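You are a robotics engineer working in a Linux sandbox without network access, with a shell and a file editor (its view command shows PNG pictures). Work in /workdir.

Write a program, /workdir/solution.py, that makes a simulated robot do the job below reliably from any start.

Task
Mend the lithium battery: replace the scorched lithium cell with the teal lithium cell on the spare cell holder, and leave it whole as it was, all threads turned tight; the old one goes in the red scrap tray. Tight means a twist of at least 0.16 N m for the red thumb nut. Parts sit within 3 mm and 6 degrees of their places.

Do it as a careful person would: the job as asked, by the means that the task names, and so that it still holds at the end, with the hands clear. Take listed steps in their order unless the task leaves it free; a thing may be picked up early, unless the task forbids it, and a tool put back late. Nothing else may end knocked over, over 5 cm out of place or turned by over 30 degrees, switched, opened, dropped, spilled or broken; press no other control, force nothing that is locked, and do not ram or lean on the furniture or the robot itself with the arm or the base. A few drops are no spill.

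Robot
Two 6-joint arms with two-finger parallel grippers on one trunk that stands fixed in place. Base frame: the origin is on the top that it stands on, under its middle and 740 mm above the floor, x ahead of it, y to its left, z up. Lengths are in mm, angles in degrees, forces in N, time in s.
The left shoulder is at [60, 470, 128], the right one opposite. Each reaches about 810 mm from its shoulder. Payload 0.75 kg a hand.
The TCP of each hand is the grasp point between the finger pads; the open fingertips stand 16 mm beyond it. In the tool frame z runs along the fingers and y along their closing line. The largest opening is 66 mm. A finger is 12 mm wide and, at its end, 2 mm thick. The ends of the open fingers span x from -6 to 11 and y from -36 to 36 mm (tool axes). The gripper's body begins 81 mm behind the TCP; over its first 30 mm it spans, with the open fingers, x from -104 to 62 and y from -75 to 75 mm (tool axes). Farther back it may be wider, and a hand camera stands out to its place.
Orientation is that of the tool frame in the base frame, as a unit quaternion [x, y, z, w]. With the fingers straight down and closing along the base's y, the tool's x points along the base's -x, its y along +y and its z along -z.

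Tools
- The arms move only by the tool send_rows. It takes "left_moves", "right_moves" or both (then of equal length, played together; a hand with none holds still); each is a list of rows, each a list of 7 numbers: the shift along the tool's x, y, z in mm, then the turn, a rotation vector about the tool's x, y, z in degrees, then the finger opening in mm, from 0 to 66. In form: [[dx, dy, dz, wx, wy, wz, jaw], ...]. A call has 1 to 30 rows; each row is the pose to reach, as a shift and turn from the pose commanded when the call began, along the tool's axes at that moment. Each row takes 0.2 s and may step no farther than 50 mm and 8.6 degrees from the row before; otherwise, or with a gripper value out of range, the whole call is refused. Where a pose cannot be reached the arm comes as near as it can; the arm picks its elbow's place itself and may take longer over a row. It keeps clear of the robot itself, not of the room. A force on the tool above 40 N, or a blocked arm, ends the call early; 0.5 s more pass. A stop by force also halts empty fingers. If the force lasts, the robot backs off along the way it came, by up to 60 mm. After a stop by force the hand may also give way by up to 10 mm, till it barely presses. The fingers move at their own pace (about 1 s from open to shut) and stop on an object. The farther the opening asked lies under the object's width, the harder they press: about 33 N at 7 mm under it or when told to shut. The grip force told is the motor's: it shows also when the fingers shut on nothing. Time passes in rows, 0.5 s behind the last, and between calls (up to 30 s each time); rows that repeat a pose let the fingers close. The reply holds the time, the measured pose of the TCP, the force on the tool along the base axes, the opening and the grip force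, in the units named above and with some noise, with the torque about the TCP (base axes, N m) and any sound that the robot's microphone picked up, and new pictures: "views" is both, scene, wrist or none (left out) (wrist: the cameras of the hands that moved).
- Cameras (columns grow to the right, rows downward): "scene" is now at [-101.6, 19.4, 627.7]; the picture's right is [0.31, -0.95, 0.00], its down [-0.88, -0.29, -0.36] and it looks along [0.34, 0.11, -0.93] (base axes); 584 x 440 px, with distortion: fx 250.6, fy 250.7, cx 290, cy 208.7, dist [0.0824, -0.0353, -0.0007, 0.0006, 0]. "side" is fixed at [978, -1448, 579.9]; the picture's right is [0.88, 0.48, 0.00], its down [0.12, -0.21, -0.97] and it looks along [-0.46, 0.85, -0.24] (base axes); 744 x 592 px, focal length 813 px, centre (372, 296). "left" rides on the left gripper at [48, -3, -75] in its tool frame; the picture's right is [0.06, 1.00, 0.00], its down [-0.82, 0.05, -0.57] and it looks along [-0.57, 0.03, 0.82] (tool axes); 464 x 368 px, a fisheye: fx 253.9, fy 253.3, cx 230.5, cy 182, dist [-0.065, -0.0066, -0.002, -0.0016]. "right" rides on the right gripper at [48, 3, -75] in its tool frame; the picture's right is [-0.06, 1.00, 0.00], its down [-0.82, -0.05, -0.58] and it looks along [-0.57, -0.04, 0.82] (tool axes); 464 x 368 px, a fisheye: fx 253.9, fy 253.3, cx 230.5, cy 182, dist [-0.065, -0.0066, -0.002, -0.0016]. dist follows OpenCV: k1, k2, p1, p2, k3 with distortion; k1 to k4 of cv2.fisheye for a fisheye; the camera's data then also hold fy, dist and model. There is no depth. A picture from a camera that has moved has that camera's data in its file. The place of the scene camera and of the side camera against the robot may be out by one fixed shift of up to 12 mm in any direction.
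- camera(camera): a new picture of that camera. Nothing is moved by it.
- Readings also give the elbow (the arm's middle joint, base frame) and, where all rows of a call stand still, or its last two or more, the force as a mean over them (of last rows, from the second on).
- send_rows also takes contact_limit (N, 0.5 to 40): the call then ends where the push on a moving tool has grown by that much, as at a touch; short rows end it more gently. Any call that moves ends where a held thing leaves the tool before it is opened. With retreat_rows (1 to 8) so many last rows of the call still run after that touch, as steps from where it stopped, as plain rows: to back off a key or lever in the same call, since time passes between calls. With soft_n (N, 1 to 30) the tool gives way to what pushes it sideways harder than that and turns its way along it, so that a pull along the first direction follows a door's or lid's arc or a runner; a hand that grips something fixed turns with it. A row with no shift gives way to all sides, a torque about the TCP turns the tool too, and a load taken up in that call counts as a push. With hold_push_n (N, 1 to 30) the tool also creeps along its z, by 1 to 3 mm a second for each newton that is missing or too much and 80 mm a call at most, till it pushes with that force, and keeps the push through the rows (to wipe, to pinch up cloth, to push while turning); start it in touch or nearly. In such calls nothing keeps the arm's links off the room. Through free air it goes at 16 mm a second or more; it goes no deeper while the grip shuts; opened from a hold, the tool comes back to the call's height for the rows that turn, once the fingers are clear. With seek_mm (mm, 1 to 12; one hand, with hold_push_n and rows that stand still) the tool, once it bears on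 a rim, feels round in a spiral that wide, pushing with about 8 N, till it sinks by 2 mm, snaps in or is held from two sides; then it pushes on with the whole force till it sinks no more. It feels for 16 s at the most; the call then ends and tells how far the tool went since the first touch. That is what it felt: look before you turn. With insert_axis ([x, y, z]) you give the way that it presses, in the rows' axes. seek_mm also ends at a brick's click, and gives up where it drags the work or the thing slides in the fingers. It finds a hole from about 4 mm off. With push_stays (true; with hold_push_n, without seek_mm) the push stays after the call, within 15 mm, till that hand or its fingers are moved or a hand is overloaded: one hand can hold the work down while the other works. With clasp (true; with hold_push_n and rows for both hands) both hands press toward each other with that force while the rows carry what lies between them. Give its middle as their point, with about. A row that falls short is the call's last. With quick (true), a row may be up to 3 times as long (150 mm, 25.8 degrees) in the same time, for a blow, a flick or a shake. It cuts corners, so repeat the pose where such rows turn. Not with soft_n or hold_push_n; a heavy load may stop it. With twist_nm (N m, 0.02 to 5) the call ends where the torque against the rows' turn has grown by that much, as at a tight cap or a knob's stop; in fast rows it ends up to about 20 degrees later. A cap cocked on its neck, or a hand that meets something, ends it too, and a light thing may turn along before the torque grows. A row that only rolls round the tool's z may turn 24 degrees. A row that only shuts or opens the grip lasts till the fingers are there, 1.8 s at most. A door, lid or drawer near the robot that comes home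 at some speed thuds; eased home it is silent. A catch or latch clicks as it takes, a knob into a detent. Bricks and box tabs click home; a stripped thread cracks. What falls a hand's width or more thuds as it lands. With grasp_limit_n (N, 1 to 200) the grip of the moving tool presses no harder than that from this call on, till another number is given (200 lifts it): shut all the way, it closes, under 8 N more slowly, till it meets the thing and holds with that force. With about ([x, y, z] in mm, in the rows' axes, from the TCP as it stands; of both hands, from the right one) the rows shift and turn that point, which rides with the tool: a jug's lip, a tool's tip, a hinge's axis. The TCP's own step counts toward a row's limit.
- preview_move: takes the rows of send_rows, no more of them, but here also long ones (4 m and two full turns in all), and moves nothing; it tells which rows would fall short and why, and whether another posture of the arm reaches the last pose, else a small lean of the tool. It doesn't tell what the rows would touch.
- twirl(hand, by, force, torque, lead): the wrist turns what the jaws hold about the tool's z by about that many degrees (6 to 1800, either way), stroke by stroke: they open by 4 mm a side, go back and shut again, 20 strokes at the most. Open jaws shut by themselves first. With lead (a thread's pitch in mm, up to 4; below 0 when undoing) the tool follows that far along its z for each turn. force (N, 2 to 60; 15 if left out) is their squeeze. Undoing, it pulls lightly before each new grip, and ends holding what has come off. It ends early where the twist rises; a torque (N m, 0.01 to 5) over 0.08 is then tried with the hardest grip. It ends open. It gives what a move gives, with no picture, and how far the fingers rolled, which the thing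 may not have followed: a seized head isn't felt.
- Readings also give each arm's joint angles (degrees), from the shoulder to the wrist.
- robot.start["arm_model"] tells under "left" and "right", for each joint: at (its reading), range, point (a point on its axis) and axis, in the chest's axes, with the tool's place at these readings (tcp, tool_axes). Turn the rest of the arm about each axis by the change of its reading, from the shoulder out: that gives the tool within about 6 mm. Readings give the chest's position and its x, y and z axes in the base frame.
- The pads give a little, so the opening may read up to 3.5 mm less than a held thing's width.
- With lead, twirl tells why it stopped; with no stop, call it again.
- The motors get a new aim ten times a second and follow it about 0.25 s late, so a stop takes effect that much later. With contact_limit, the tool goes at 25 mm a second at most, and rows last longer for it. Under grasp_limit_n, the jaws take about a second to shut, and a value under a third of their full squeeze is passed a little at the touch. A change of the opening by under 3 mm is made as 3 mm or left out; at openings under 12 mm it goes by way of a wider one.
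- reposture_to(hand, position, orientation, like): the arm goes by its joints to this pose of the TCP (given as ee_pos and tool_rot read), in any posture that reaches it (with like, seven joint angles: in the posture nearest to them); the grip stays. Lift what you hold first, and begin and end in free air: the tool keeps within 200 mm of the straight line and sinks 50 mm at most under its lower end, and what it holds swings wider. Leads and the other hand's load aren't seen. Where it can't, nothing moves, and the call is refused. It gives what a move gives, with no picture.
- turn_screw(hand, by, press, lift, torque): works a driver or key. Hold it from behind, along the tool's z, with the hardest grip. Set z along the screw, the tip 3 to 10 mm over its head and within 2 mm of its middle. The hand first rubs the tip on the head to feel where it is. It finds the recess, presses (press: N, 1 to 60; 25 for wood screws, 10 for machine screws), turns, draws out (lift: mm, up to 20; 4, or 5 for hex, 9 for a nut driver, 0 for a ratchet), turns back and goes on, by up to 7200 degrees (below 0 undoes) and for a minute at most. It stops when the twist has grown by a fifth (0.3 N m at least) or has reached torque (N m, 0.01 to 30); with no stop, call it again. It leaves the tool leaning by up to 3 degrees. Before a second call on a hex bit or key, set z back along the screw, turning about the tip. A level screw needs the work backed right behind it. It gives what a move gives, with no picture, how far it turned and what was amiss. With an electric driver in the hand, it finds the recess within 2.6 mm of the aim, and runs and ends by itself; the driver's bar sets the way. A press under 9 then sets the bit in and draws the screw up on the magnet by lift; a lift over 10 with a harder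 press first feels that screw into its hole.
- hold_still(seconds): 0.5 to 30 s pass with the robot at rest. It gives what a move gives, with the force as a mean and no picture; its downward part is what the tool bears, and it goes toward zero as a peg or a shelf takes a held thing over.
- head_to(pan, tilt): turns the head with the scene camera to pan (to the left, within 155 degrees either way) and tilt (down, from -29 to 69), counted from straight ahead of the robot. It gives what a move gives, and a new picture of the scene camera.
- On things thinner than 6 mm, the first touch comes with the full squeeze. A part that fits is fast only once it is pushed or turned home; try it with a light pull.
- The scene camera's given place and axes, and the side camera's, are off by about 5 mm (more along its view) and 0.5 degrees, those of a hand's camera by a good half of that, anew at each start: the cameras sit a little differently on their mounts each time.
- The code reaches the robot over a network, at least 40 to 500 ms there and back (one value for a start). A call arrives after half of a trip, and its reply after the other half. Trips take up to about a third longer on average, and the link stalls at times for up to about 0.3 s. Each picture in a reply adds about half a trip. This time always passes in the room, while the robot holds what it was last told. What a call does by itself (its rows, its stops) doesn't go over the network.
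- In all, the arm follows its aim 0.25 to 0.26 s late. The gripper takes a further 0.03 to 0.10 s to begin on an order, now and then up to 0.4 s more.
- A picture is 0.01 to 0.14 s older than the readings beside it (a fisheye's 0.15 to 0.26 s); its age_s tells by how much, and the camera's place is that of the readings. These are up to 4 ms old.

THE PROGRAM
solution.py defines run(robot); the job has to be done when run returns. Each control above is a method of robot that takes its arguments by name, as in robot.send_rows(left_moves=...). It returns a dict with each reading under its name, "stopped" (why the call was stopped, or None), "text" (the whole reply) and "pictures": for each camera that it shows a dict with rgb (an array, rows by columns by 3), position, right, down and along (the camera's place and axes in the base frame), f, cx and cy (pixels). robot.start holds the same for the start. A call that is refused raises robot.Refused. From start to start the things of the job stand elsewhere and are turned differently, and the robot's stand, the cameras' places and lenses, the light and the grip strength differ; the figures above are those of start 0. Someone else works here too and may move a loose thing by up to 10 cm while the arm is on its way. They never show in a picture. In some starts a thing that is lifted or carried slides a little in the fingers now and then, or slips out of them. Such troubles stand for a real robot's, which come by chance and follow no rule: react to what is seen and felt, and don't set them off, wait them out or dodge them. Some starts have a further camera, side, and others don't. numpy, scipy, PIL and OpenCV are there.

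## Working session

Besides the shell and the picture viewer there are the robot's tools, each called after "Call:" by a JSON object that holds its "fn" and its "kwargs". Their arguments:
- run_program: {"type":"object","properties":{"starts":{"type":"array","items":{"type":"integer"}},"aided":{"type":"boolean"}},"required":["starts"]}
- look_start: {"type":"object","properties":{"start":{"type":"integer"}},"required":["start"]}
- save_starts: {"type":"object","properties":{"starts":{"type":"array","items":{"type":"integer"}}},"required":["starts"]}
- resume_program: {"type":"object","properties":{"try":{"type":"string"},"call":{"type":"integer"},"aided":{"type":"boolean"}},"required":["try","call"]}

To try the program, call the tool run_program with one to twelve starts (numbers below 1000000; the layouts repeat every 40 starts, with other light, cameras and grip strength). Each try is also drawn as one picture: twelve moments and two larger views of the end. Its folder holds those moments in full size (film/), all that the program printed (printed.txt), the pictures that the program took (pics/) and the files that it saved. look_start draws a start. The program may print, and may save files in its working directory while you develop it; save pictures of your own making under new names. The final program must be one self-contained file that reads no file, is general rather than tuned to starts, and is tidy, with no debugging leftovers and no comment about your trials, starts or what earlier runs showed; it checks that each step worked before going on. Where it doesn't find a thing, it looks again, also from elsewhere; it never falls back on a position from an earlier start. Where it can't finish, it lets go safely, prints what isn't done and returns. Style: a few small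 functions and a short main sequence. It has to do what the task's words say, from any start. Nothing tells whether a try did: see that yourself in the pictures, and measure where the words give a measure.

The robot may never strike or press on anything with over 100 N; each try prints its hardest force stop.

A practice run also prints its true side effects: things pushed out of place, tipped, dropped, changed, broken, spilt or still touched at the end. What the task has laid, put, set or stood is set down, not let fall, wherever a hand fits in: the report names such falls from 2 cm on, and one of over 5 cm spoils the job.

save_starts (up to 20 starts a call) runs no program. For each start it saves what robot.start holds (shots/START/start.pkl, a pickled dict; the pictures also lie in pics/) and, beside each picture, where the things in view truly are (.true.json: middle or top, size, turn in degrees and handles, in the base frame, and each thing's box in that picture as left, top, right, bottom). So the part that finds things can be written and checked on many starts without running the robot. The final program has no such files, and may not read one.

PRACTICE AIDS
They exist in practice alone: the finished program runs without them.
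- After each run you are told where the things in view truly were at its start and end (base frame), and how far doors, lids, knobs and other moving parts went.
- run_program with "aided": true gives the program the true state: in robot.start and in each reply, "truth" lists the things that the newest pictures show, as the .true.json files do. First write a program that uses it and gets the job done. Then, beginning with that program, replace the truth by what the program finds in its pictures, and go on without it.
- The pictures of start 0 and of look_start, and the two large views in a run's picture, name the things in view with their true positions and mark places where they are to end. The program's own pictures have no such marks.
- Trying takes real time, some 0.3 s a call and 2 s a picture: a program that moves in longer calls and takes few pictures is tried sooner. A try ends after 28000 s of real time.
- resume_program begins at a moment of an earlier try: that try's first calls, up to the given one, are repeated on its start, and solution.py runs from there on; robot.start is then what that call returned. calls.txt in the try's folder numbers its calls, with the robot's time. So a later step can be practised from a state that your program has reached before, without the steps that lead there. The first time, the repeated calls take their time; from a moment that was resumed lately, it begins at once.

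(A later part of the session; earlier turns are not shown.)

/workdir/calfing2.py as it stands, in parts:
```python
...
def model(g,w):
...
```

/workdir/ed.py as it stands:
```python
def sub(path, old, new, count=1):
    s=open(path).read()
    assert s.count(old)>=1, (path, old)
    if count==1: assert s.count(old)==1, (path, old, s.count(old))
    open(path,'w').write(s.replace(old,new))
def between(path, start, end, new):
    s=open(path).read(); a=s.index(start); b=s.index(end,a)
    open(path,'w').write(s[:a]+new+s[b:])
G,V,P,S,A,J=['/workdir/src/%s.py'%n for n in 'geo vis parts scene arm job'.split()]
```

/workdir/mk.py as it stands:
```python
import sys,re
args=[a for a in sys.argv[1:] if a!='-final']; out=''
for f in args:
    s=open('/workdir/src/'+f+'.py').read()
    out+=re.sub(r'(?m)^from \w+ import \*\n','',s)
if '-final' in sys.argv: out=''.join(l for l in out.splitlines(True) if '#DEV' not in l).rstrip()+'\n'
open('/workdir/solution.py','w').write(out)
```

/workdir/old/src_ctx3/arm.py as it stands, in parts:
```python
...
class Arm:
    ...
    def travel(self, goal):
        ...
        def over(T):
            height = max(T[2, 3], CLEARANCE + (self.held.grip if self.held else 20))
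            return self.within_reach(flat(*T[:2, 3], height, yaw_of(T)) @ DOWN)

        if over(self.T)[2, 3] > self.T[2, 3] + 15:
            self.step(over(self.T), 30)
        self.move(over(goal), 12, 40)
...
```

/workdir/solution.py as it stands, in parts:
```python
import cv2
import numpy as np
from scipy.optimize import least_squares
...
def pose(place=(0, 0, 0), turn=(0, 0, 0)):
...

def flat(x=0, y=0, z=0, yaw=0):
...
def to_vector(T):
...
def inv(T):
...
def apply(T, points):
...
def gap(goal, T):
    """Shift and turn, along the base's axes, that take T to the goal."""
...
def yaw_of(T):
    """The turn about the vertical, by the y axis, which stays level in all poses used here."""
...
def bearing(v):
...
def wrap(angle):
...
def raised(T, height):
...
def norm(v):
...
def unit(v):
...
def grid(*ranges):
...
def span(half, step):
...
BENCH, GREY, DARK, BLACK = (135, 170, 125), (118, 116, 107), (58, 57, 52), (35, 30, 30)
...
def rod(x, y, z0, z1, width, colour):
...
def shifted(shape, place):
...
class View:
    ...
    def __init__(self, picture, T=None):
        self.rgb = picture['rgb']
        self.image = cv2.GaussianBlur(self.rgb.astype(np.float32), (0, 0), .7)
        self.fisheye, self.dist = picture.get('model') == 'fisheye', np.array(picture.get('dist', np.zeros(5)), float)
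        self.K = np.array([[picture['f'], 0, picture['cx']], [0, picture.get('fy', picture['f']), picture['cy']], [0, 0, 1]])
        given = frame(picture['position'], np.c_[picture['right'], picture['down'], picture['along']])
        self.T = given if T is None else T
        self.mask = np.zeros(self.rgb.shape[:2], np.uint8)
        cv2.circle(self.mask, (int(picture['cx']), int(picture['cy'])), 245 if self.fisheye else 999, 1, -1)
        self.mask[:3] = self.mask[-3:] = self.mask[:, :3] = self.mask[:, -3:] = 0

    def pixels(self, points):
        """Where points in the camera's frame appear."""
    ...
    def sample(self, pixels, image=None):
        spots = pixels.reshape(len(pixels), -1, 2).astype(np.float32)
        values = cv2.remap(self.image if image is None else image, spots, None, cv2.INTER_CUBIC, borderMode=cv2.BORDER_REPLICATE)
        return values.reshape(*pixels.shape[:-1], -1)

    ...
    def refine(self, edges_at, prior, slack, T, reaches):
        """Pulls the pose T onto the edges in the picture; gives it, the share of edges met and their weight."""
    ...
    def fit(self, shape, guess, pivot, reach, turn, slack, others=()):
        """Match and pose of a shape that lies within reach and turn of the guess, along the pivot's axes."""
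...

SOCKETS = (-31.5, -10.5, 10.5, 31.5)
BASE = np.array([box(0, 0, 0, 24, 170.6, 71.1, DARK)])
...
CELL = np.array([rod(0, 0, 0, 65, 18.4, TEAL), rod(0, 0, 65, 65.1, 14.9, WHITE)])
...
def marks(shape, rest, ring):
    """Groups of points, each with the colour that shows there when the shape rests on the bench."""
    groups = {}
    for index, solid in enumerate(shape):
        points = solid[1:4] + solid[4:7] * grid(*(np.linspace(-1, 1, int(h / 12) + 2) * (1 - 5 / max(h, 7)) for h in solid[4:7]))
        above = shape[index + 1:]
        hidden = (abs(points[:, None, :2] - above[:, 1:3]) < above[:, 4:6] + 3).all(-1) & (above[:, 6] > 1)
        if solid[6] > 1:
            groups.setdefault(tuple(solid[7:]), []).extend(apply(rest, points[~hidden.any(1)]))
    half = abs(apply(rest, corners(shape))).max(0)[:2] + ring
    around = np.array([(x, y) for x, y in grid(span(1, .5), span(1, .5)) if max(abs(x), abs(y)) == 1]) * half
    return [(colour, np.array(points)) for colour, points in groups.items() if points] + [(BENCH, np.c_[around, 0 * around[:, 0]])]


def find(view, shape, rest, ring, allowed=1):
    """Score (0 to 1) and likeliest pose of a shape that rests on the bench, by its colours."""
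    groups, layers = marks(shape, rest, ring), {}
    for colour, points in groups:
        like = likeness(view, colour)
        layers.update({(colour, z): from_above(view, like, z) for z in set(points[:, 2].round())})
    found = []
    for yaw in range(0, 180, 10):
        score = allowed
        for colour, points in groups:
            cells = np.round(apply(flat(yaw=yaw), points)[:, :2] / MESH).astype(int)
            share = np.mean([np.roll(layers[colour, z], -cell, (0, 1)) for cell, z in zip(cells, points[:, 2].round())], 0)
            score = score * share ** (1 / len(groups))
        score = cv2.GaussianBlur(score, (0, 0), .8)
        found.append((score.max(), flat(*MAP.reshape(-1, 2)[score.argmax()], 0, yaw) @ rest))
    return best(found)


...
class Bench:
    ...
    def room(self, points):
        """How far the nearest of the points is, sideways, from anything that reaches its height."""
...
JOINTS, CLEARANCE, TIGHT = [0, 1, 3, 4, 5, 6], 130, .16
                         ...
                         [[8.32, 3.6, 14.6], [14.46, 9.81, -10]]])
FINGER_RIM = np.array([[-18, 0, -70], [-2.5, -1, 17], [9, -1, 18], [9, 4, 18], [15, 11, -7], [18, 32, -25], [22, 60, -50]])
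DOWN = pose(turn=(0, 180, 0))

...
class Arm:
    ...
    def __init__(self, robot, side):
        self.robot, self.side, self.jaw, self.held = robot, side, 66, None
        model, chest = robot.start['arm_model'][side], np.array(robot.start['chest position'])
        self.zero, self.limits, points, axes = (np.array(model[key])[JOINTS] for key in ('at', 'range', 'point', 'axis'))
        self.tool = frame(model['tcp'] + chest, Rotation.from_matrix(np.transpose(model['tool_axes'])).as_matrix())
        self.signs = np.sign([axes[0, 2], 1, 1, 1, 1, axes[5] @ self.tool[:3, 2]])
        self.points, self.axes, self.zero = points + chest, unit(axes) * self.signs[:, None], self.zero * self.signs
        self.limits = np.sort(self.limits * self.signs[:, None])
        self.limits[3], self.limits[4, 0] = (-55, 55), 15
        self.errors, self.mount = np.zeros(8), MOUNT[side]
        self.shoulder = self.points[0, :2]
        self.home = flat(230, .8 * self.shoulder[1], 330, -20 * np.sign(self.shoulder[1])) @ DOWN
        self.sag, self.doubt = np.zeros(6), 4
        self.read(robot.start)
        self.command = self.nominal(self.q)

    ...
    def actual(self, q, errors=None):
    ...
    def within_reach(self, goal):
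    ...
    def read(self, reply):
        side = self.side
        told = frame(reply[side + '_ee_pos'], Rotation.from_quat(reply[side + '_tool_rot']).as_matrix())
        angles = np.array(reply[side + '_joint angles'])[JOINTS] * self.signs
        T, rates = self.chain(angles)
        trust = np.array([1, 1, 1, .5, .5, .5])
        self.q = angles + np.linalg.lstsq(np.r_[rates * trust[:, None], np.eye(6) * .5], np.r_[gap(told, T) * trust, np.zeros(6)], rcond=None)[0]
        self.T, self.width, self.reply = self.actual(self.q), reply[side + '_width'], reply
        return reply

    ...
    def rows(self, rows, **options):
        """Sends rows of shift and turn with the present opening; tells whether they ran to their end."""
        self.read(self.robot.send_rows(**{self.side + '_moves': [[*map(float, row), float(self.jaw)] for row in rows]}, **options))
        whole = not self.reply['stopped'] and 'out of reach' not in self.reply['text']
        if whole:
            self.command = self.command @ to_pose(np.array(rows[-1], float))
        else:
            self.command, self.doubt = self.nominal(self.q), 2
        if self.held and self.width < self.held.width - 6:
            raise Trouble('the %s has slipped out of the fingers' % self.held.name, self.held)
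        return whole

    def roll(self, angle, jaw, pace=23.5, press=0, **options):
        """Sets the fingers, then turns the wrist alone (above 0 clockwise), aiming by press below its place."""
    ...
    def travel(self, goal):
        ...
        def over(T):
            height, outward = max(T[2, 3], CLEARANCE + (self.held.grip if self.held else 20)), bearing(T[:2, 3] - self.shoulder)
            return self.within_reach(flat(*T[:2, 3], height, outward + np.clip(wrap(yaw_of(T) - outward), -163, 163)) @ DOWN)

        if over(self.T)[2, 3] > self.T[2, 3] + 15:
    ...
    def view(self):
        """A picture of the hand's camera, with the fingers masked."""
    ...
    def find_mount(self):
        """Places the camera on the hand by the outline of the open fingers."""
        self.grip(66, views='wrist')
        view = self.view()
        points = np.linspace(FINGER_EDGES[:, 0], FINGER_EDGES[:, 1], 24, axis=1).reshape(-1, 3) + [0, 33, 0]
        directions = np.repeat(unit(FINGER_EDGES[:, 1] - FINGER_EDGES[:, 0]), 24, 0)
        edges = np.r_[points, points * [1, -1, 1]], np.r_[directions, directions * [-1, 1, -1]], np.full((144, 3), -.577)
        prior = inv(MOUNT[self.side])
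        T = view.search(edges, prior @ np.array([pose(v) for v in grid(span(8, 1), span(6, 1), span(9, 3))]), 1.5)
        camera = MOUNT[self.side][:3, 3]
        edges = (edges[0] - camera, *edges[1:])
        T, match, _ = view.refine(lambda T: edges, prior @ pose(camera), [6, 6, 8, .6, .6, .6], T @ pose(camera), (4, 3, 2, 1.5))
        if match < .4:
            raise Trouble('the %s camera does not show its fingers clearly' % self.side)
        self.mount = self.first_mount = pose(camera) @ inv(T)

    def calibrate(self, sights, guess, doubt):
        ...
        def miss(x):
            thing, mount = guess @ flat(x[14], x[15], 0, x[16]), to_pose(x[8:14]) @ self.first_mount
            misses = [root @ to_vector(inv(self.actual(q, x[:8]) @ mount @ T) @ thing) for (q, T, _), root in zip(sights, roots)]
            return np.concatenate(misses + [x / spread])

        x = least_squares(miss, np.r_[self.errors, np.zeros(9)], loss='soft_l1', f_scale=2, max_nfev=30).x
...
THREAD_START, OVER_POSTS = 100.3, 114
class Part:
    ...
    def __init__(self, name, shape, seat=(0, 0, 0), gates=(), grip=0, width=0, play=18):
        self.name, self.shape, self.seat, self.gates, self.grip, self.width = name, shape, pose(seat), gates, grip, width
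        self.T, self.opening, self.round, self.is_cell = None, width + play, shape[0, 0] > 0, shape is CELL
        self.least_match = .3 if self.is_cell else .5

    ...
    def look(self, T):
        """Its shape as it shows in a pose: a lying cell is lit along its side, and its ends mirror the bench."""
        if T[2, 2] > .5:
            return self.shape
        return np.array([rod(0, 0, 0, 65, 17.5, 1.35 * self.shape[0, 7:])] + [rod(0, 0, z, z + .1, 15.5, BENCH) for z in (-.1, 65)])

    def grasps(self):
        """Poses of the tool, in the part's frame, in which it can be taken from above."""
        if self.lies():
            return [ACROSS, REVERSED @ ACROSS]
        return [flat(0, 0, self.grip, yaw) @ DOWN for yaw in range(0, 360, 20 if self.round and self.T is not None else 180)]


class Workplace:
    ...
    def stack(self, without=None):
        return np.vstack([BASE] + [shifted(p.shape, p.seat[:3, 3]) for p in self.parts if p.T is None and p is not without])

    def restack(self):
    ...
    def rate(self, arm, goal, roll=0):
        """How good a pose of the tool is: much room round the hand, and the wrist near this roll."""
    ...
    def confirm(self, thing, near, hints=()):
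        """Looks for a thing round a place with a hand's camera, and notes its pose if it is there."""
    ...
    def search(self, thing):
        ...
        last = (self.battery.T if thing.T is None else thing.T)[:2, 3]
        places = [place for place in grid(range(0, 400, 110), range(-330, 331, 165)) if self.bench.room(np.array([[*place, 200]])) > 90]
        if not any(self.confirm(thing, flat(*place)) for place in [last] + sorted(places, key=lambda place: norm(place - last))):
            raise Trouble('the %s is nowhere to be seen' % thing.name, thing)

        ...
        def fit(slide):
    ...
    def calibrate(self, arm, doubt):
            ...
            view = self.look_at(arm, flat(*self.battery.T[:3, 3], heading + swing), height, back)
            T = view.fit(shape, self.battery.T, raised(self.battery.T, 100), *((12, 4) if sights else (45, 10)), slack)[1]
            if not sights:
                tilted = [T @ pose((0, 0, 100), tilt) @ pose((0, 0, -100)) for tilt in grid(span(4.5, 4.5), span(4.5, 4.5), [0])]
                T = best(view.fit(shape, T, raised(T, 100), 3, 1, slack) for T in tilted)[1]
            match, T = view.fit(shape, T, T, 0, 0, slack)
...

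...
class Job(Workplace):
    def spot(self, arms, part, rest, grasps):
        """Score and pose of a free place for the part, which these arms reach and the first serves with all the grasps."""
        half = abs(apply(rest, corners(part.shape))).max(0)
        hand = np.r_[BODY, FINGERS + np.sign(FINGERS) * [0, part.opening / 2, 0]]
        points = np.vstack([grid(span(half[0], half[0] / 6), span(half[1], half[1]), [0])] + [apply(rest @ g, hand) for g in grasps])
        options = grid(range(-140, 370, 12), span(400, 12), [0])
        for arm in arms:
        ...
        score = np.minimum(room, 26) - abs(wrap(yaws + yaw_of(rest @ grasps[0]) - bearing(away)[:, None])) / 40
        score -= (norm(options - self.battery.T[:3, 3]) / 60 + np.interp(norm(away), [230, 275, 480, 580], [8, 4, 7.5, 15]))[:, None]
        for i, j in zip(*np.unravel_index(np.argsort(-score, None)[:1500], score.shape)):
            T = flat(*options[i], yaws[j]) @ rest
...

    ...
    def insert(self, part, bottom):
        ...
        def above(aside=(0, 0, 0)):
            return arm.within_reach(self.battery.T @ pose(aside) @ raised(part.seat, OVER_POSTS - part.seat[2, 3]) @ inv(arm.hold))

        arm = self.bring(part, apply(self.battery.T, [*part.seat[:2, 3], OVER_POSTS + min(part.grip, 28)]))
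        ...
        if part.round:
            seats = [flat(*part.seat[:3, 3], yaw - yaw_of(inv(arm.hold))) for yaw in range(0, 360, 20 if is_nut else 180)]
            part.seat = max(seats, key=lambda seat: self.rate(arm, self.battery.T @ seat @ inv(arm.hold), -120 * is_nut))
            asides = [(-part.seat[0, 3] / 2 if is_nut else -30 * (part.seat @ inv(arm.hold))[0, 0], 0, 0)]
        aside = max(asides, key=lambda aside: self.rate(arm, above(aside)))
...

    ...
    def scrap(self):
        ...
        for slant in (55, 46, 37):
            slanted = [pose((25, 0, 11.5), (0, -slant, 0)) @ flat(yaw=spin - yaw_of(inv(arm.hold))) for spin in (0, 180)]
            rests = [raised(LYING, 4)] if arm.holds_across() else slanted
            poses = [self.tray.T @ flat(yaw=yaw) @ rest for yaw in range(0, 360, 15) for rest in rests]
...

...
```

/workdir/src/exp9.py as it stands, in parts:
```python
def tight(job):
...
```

```bash
cd /workdir; python3 mk.py -final geo vis parts scene arm job; cp solution.py old/before_wrap.py; cat > t60.py <<'EOF'
from ed import *
sub(G, 'import cv2\n', '''"""Replaces the scorched cell of a lithium battery with the spare one.

The things are found by fitting their shapes to the pictures. The nuts, hood, board and spacer are taken off and put
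down on free places, the cells are exchanged, and the battery is built up again and its nuts are turned tight.
Lengths are in mm, angles in degrees and torques in N m.
"""
import cv2
''')
sub(V, """        self.fisheye, self.dist = picture.get('model') == 'fisheye', np.array(picture.get('dist', np.zeros(5)), float)
        self.K = np.array([[picture['f'], 0, picture['cx']], [0, picture.get('fy', picture['f']), picture['cy']], [0, 0, 1]])
""", """        self.fisheye, self.dist = picture.get('model') == 'fisheye', np.array(picture.get('dist', np.zeros(5)), float)
        fx, fy = picture['f'], picture.get('fy', picture['f'])
        self.K = np.array([[fx, 0, picture['cx']], [0, fy, picture['cy']], [0, 0, 1]])
""")
sub(V, """        spots = pixels.reshape(len(pixels), -1, 2).astype(np.float32)
        values = cv2.remap(self.image if image is None else image, spots, None, cv2.INTER_CUBIC, borderMode=cv2.BORDER_REPLICATE)
""", """        image, spots = self.image if image is None else image, pixels.reshape(len(pixels), -1, 2).astype(np.float32)
        values = cv2.remap(image, spots, None, cv2.INTER_CUBIC, borderMode=cv2.BORDER_REPLICATE)
""")
sub(P, "SOCKETS = ", "\n# ---------------------------------------------------------------- the shapes of the things\n\nSOCKETS = ")
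sub(S, """        points = solid[1:4] + solid[4:7] * grid(*(np.linspace(-1, 1, int(h / 12) + 2) * (1 - 5 / max(h, 7)) for h in solid[4:7]))
        above = shape[index + 1:]
""", """        ticks = [np.linspace(-1, 1, int(h / 12) + 2) * (1 - 5 / max(h, 7)) for h in solid[4:7]]
        points, above = solid[1:4] + solid[4:7] * grid(*ticks), shape[index + 1:]
""")
sub(S, """    return [(colour, np.array(points)) for colour, points in groups.items() if points] + [(BENCH, np.c_[around, 0 * around[:, 0]])]
""", """    groups[BENCH] = np.c_[around, 0 * around[:, 0]]
    return [(colour, np.array(points)) for colour, points in groups.items() if len(points)]
""")
sub(S, """            share = np.mean([np.roll(layers[colour, z], -cell, (0, 1)) for cell, z in zip(cells, points[:, 2].round())], 0)
            score = score * share ** (1 / len(groups))
""", """            shares = [np.roll(layers[colour, z], -cell, (0, 1)) for cell, z in zip(cells, points[:, 2].round())]
            score = score * np.mean(shares, 0) ** (1 / len(groups))
""")
sub(A, "[9, 4, 18], [15, 11, -7], [18, 32, -25], [22, 60, -50]])", "[9, 4, 18], [15, 11, -7], [18, 32, -25],\n                       [22, 60, -50]])")
sub(A, """        self.zero, self.limits, points, axes = (np.array(model[key])[JOINTS] for key in ('at', 'range', 'point', 'axis'))
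""", """        zero, limits, points, axes = (np.array(model[key])[JOINTS] for key in ('at', 'range', 'point', 'axis'))
""")
sub(A, "unit(axes) * self.signs[:, None], self.zero * self.signs\n        self.limits = np.sort(self.limits * self.signs[:, None])", "unit(axes) * self.signs[:, None], zero * self.signs\n        self.limits = np.sort(limits * self.signs[:, None])")
sub(A, """        self.q = angles + np.linalg.lstsq(np.r_[rates * trust[:, None], np.eye(6) * .5], np.r_[gap(told, T) * trust, np.zeros(6)], rcond=None)[0]
""", """        slopes, misses = np.r_[rates * trust[:, None], np.eye(6) * .5], np.r_[gap(told, T) * trust, np.zeros(6)]
        self.q = angles + np.linalg.lstsq(slopes, misses, rcond=None)[0]
""")
sub(A, """        self.read(self.robot.send_rows(**{self.side + '_moves': [[*map(float, row), float(self.jaw)] for row in rows]}, **options))
""", """        moves = [[*map(float, row), float(self.jaw)] for row in rows]
        self.read(self.robot.send_rows(**{self.side + '_moves': moves}, **options))
""")
sub(A, """            height, outward = max(T[2, 3], CLEARANCE + (self.held.grip if self.held else 20)), bearing(T[:2, 3] - self.shoulder)
            return self.within_reach(flat(*T[:2, 3], height, outward + np.clip(wrap(yaw_of(T) - outward), -163, 163)) @ DOWN)
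""", """            height = max(T[2, 3], CLEARANCE + (self.held.grip if self.held else 20))
            outward = bearing(T[:2, 3] - self.shoulder)
            yaw = outward + np.clip(wrap(yaw_of(T) - outward), -163, 163)
            return self.within_reach(flat(*T[:2, 3], height, yaw) @ DOWN)
""")
sub(A, """        edges = np.r_[points, points * [1, -1, 1]], np.r_[directions, directions * [-1, 1, -1]], np.full((144, 3), -.577)
""", """        darker = np.full((144, 3), -.577)
        edges = np.r_[points, points * [1, -1, 1]], np.r_[directions, directions * [-1, 1, -1]], darker
""")
sub(A, """        edges = (edges[0] - camera, *edges[1:])
        T, match, _ = view.refine(lambda T: edges, prior @ pose(camera), [6, 6, 8, .6, .6, .6], T @ pose(camera), (4, 3, 2, 1.5))
""", """        edges, slack = (edges[0] - camera, *edges[1:]), [6, 6, 8, .6, .6, .6]
        T, match, _ = view.refine(lambda T: edges, prior @ pose(camera), slack, T @ pose(camera), (4, 3, 2, 1.5))
""")
sub(A, """            misses = [root @ to_vector(inv(self.actual(q, x[:8]) @ mount @ T) @ thing) for (q, T, _), root in zip(sights, roots)]
            return np.concatenate(misses + [x / spread])
""", """            misses = [to_vector(inv(self.actual(q, x[:8]) @ mount @ T) @ thing) for q, T, _ in sights]
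            return np.concatenate([root @ v for root, v in zip(roots, misses)] + [x / spread])
""")
sub(J, """        self.name, self.shape, self.seat, self.gates, self.grip, self.width = name, shape, pose(seat), gates, grip, width
        self.T, self.opening, self.round, self.is_cell = None, width + play, shape[0, 0] > 0, shape is CELL
""", """        self.name, self.shape, self.seat, self.T = name, shape, pose(seat), None
        self.gates, self.grip, self.width, self.opening = gates, grip, width, width + play
        self.round, self.is_cell = shape[0, 0] > 0, shape is CELL
""")
sub(J, """        return np.array([rod(0, 0, 0, 65, 17.5, 1.35 * self.shape[0, 7:])] + [rod(0, 0, z, z + .1, 15.5, BENCH) for z in (-.1, 65)])
""", """        ends = [rod(0, 0, z, z + .1, 15.5, BENCH) for z in (-.1, 65)]
        return np.array([rod(0, 0, 0, 65, 17.5, 1.35 * self.shape[0, 7:])] + ends)
""")
sub(J, """        return [flat(0, 0, self.grip, yaw) @ DOWN for yaw in range(0, 360, 20 if self.round and self.T is not None else 180)]
""", """        yaws = range(0, 360, 20 if self.round and self.T is not None else 180)
        return [flat(0, 0, self.grip, yaw) @ DOWN for yaw in yaws]
""")
sub(J, """        return np.vstack([BASE] + [shifted(p.shape, p.seat[:3, 3]) for p in self.parts if p.T is None and p is not without])
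""", """        seated = [part for part in self.parts if part.T is None and part is not without]
        return np.vstack([BASE] + [shifted(part.shape, part.seat[:3, 3]) for part in seated])
""")
sub(J, """        places = [place for place in grid(range(0, 400, 110), range(-330, 331, 165)) if self.bench.room(np.array([[*place, 200]])) > 90]
        if not any(self.confirm(thing, flat(*place)) for place in [last] + sorted(places, key=lambda place: norm(place - last))):
""", """        places = sorted(grid(range(0, 400, 110), range(-330, 331, 165)), key=lambda place: norm(place - last))
        places = [last] + [place for place in places if self.bench.room(np.array([[*place, 200]])) > 90]
        if not any(self.confirm(thing, flat(*place)) for place in places):
""")
sub(J, """            T = view.fit(shape, self.battery.T, raised(self.battery.T, 100), *((12, 4) if sights else (45, 10)), slack)[1]
""", """            reach, turn = (12, 4) if sights else (45, 10)
            T = view.fit(shape, self.battery.T, raised(self.battery.T, 100), reach, turn, slack)[1]
""")
sub(J, """                tilted = [T @ pose((0, 0, 100), tilt) @ pose((0, 0, -100)) for tilt in grid(span(4.5, 4.5), span(4.5, 4.5), [0])]
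""", """                tilts = grid(span(4.5, 4.5), span(4.5, 4.5), [0])
                tilted = [T @ pose((0, 0, 100), tilt) @ pose((0, 0, -100)) for tilt in tilts]
""")
sub(J, "Score and pose of a free place for the part, which these arms reach and the first serves with all the grasps.", "Score and pose of a free place for the part, which the arms reach and the first serves with all grasps.")
sub(J, """        points = np.vstack([grid(span(half[0], half[0] / 6), span(half[1], half[1]), [0])] + [apply(rest @ g, hand) for g in grasps])
""", """        footprint = grid(span(half[0], half[0] / 6), span(half[1], half[1]), [0])
        points = np.vstack([footprint] + [apply(rest @ grasp, hand) for grasp in grasps])
""")
sub(J, """        score -= (norm(options - self.battery.T[:3, 3]) / 60 + np.interp(norm(away), [230, 275, 480, 580], [8, 4, 7.5, 15]))[:, None]
""", """        strain = np.interp(norm(away), [230, 275, 480, 580], [8, 4, 7.5, 15])
        score -= (norm(options - self.battery.T[:3, 3]) / 60 + strain)[:, None]
""")
sub(J, """            return arm.within_reach(self.battery.T @ pose(aside) @ raised(part.seat, OVER_POSTS - part.seat[2, 3]) @ inv(arm.hold))
""", """            over = raised(part.seat, OVER_POSTS - part.seat[2, 3])
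            return arm.within_reach(self.battery.T @ pose(aside) @ over @ inv(arm.hold))
""")
sub(J, """            seats = [flat(*part.seat[:3, 3], yaw - yaw_of(inv(arm.hold))) for yaw in range(0, 360, 20 if is_nut else 180)]
            part.seat = max(seats, key=lambda seat: self.rate(arm, self.battery.T @ seat @ inv(arm.hold), -120 * is_nut))
""", """            yaws, roll = (range(0, 360, 20), -120) if is_nut else ((0, 180), 0)
            seats = [flat(*part.seat[:3, 3], yaw - yaw_of(inv(arm.hold))) for yaw in yaws]
            part.seat = max(seats, key=lambda seat: self.rate(arm, self.battery.T @ seat @ inv(arm.hold), roll))
""")
sub(J, """            slanted = [pose((25, 0, 11.5), (0, -slant, 0)) @ flat(yaw=spin - yaw_of(inv(arm.hold))) for spin in (0, 180)]
""", """            spins = [flat(yaw=spin - yaw_of(inv(arm.hold))) for spin in (0, 180)]
            slanted = [pose((25, 0, 11.5), (0, -slant, 0)) @ spin for spin in spins]
""")
EOF
python3 t60.py && python3 mk.py -final geo vis parts scene arm job; python3 -m py_compile solution.py; awk 'length>120 {print FILENAME":"FNR": "$0}' solution.py; wc -l solution.py; diff old/before_wrap.py solution.py | grep -c '^[<>]'; grep -n "^# ---" solution.py; python3 -c "import pyflakes" 
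```

```text
1264 solution.py
103
13:# ---------------------------------------------------------------- poses (4 x 4, mm and degrees)
91:# ---------------------------------------------------------------- pictures and shapes
295:# ---------------------------------------------------------------- the shapes of the things
311:# ---------------------------------------------------------------- the bench from above
401:# ---------------------------------------------------------------- the arms
674:# ---------------------------------------------------------------- the things of the job
919:# ---------------------------------------------------------------- handlingTraceback (most recent call last):
  File "<string>", line 1, in <module>
    import pyflakes
ModuleNotFoundError: No module named 'pyflakes'
```

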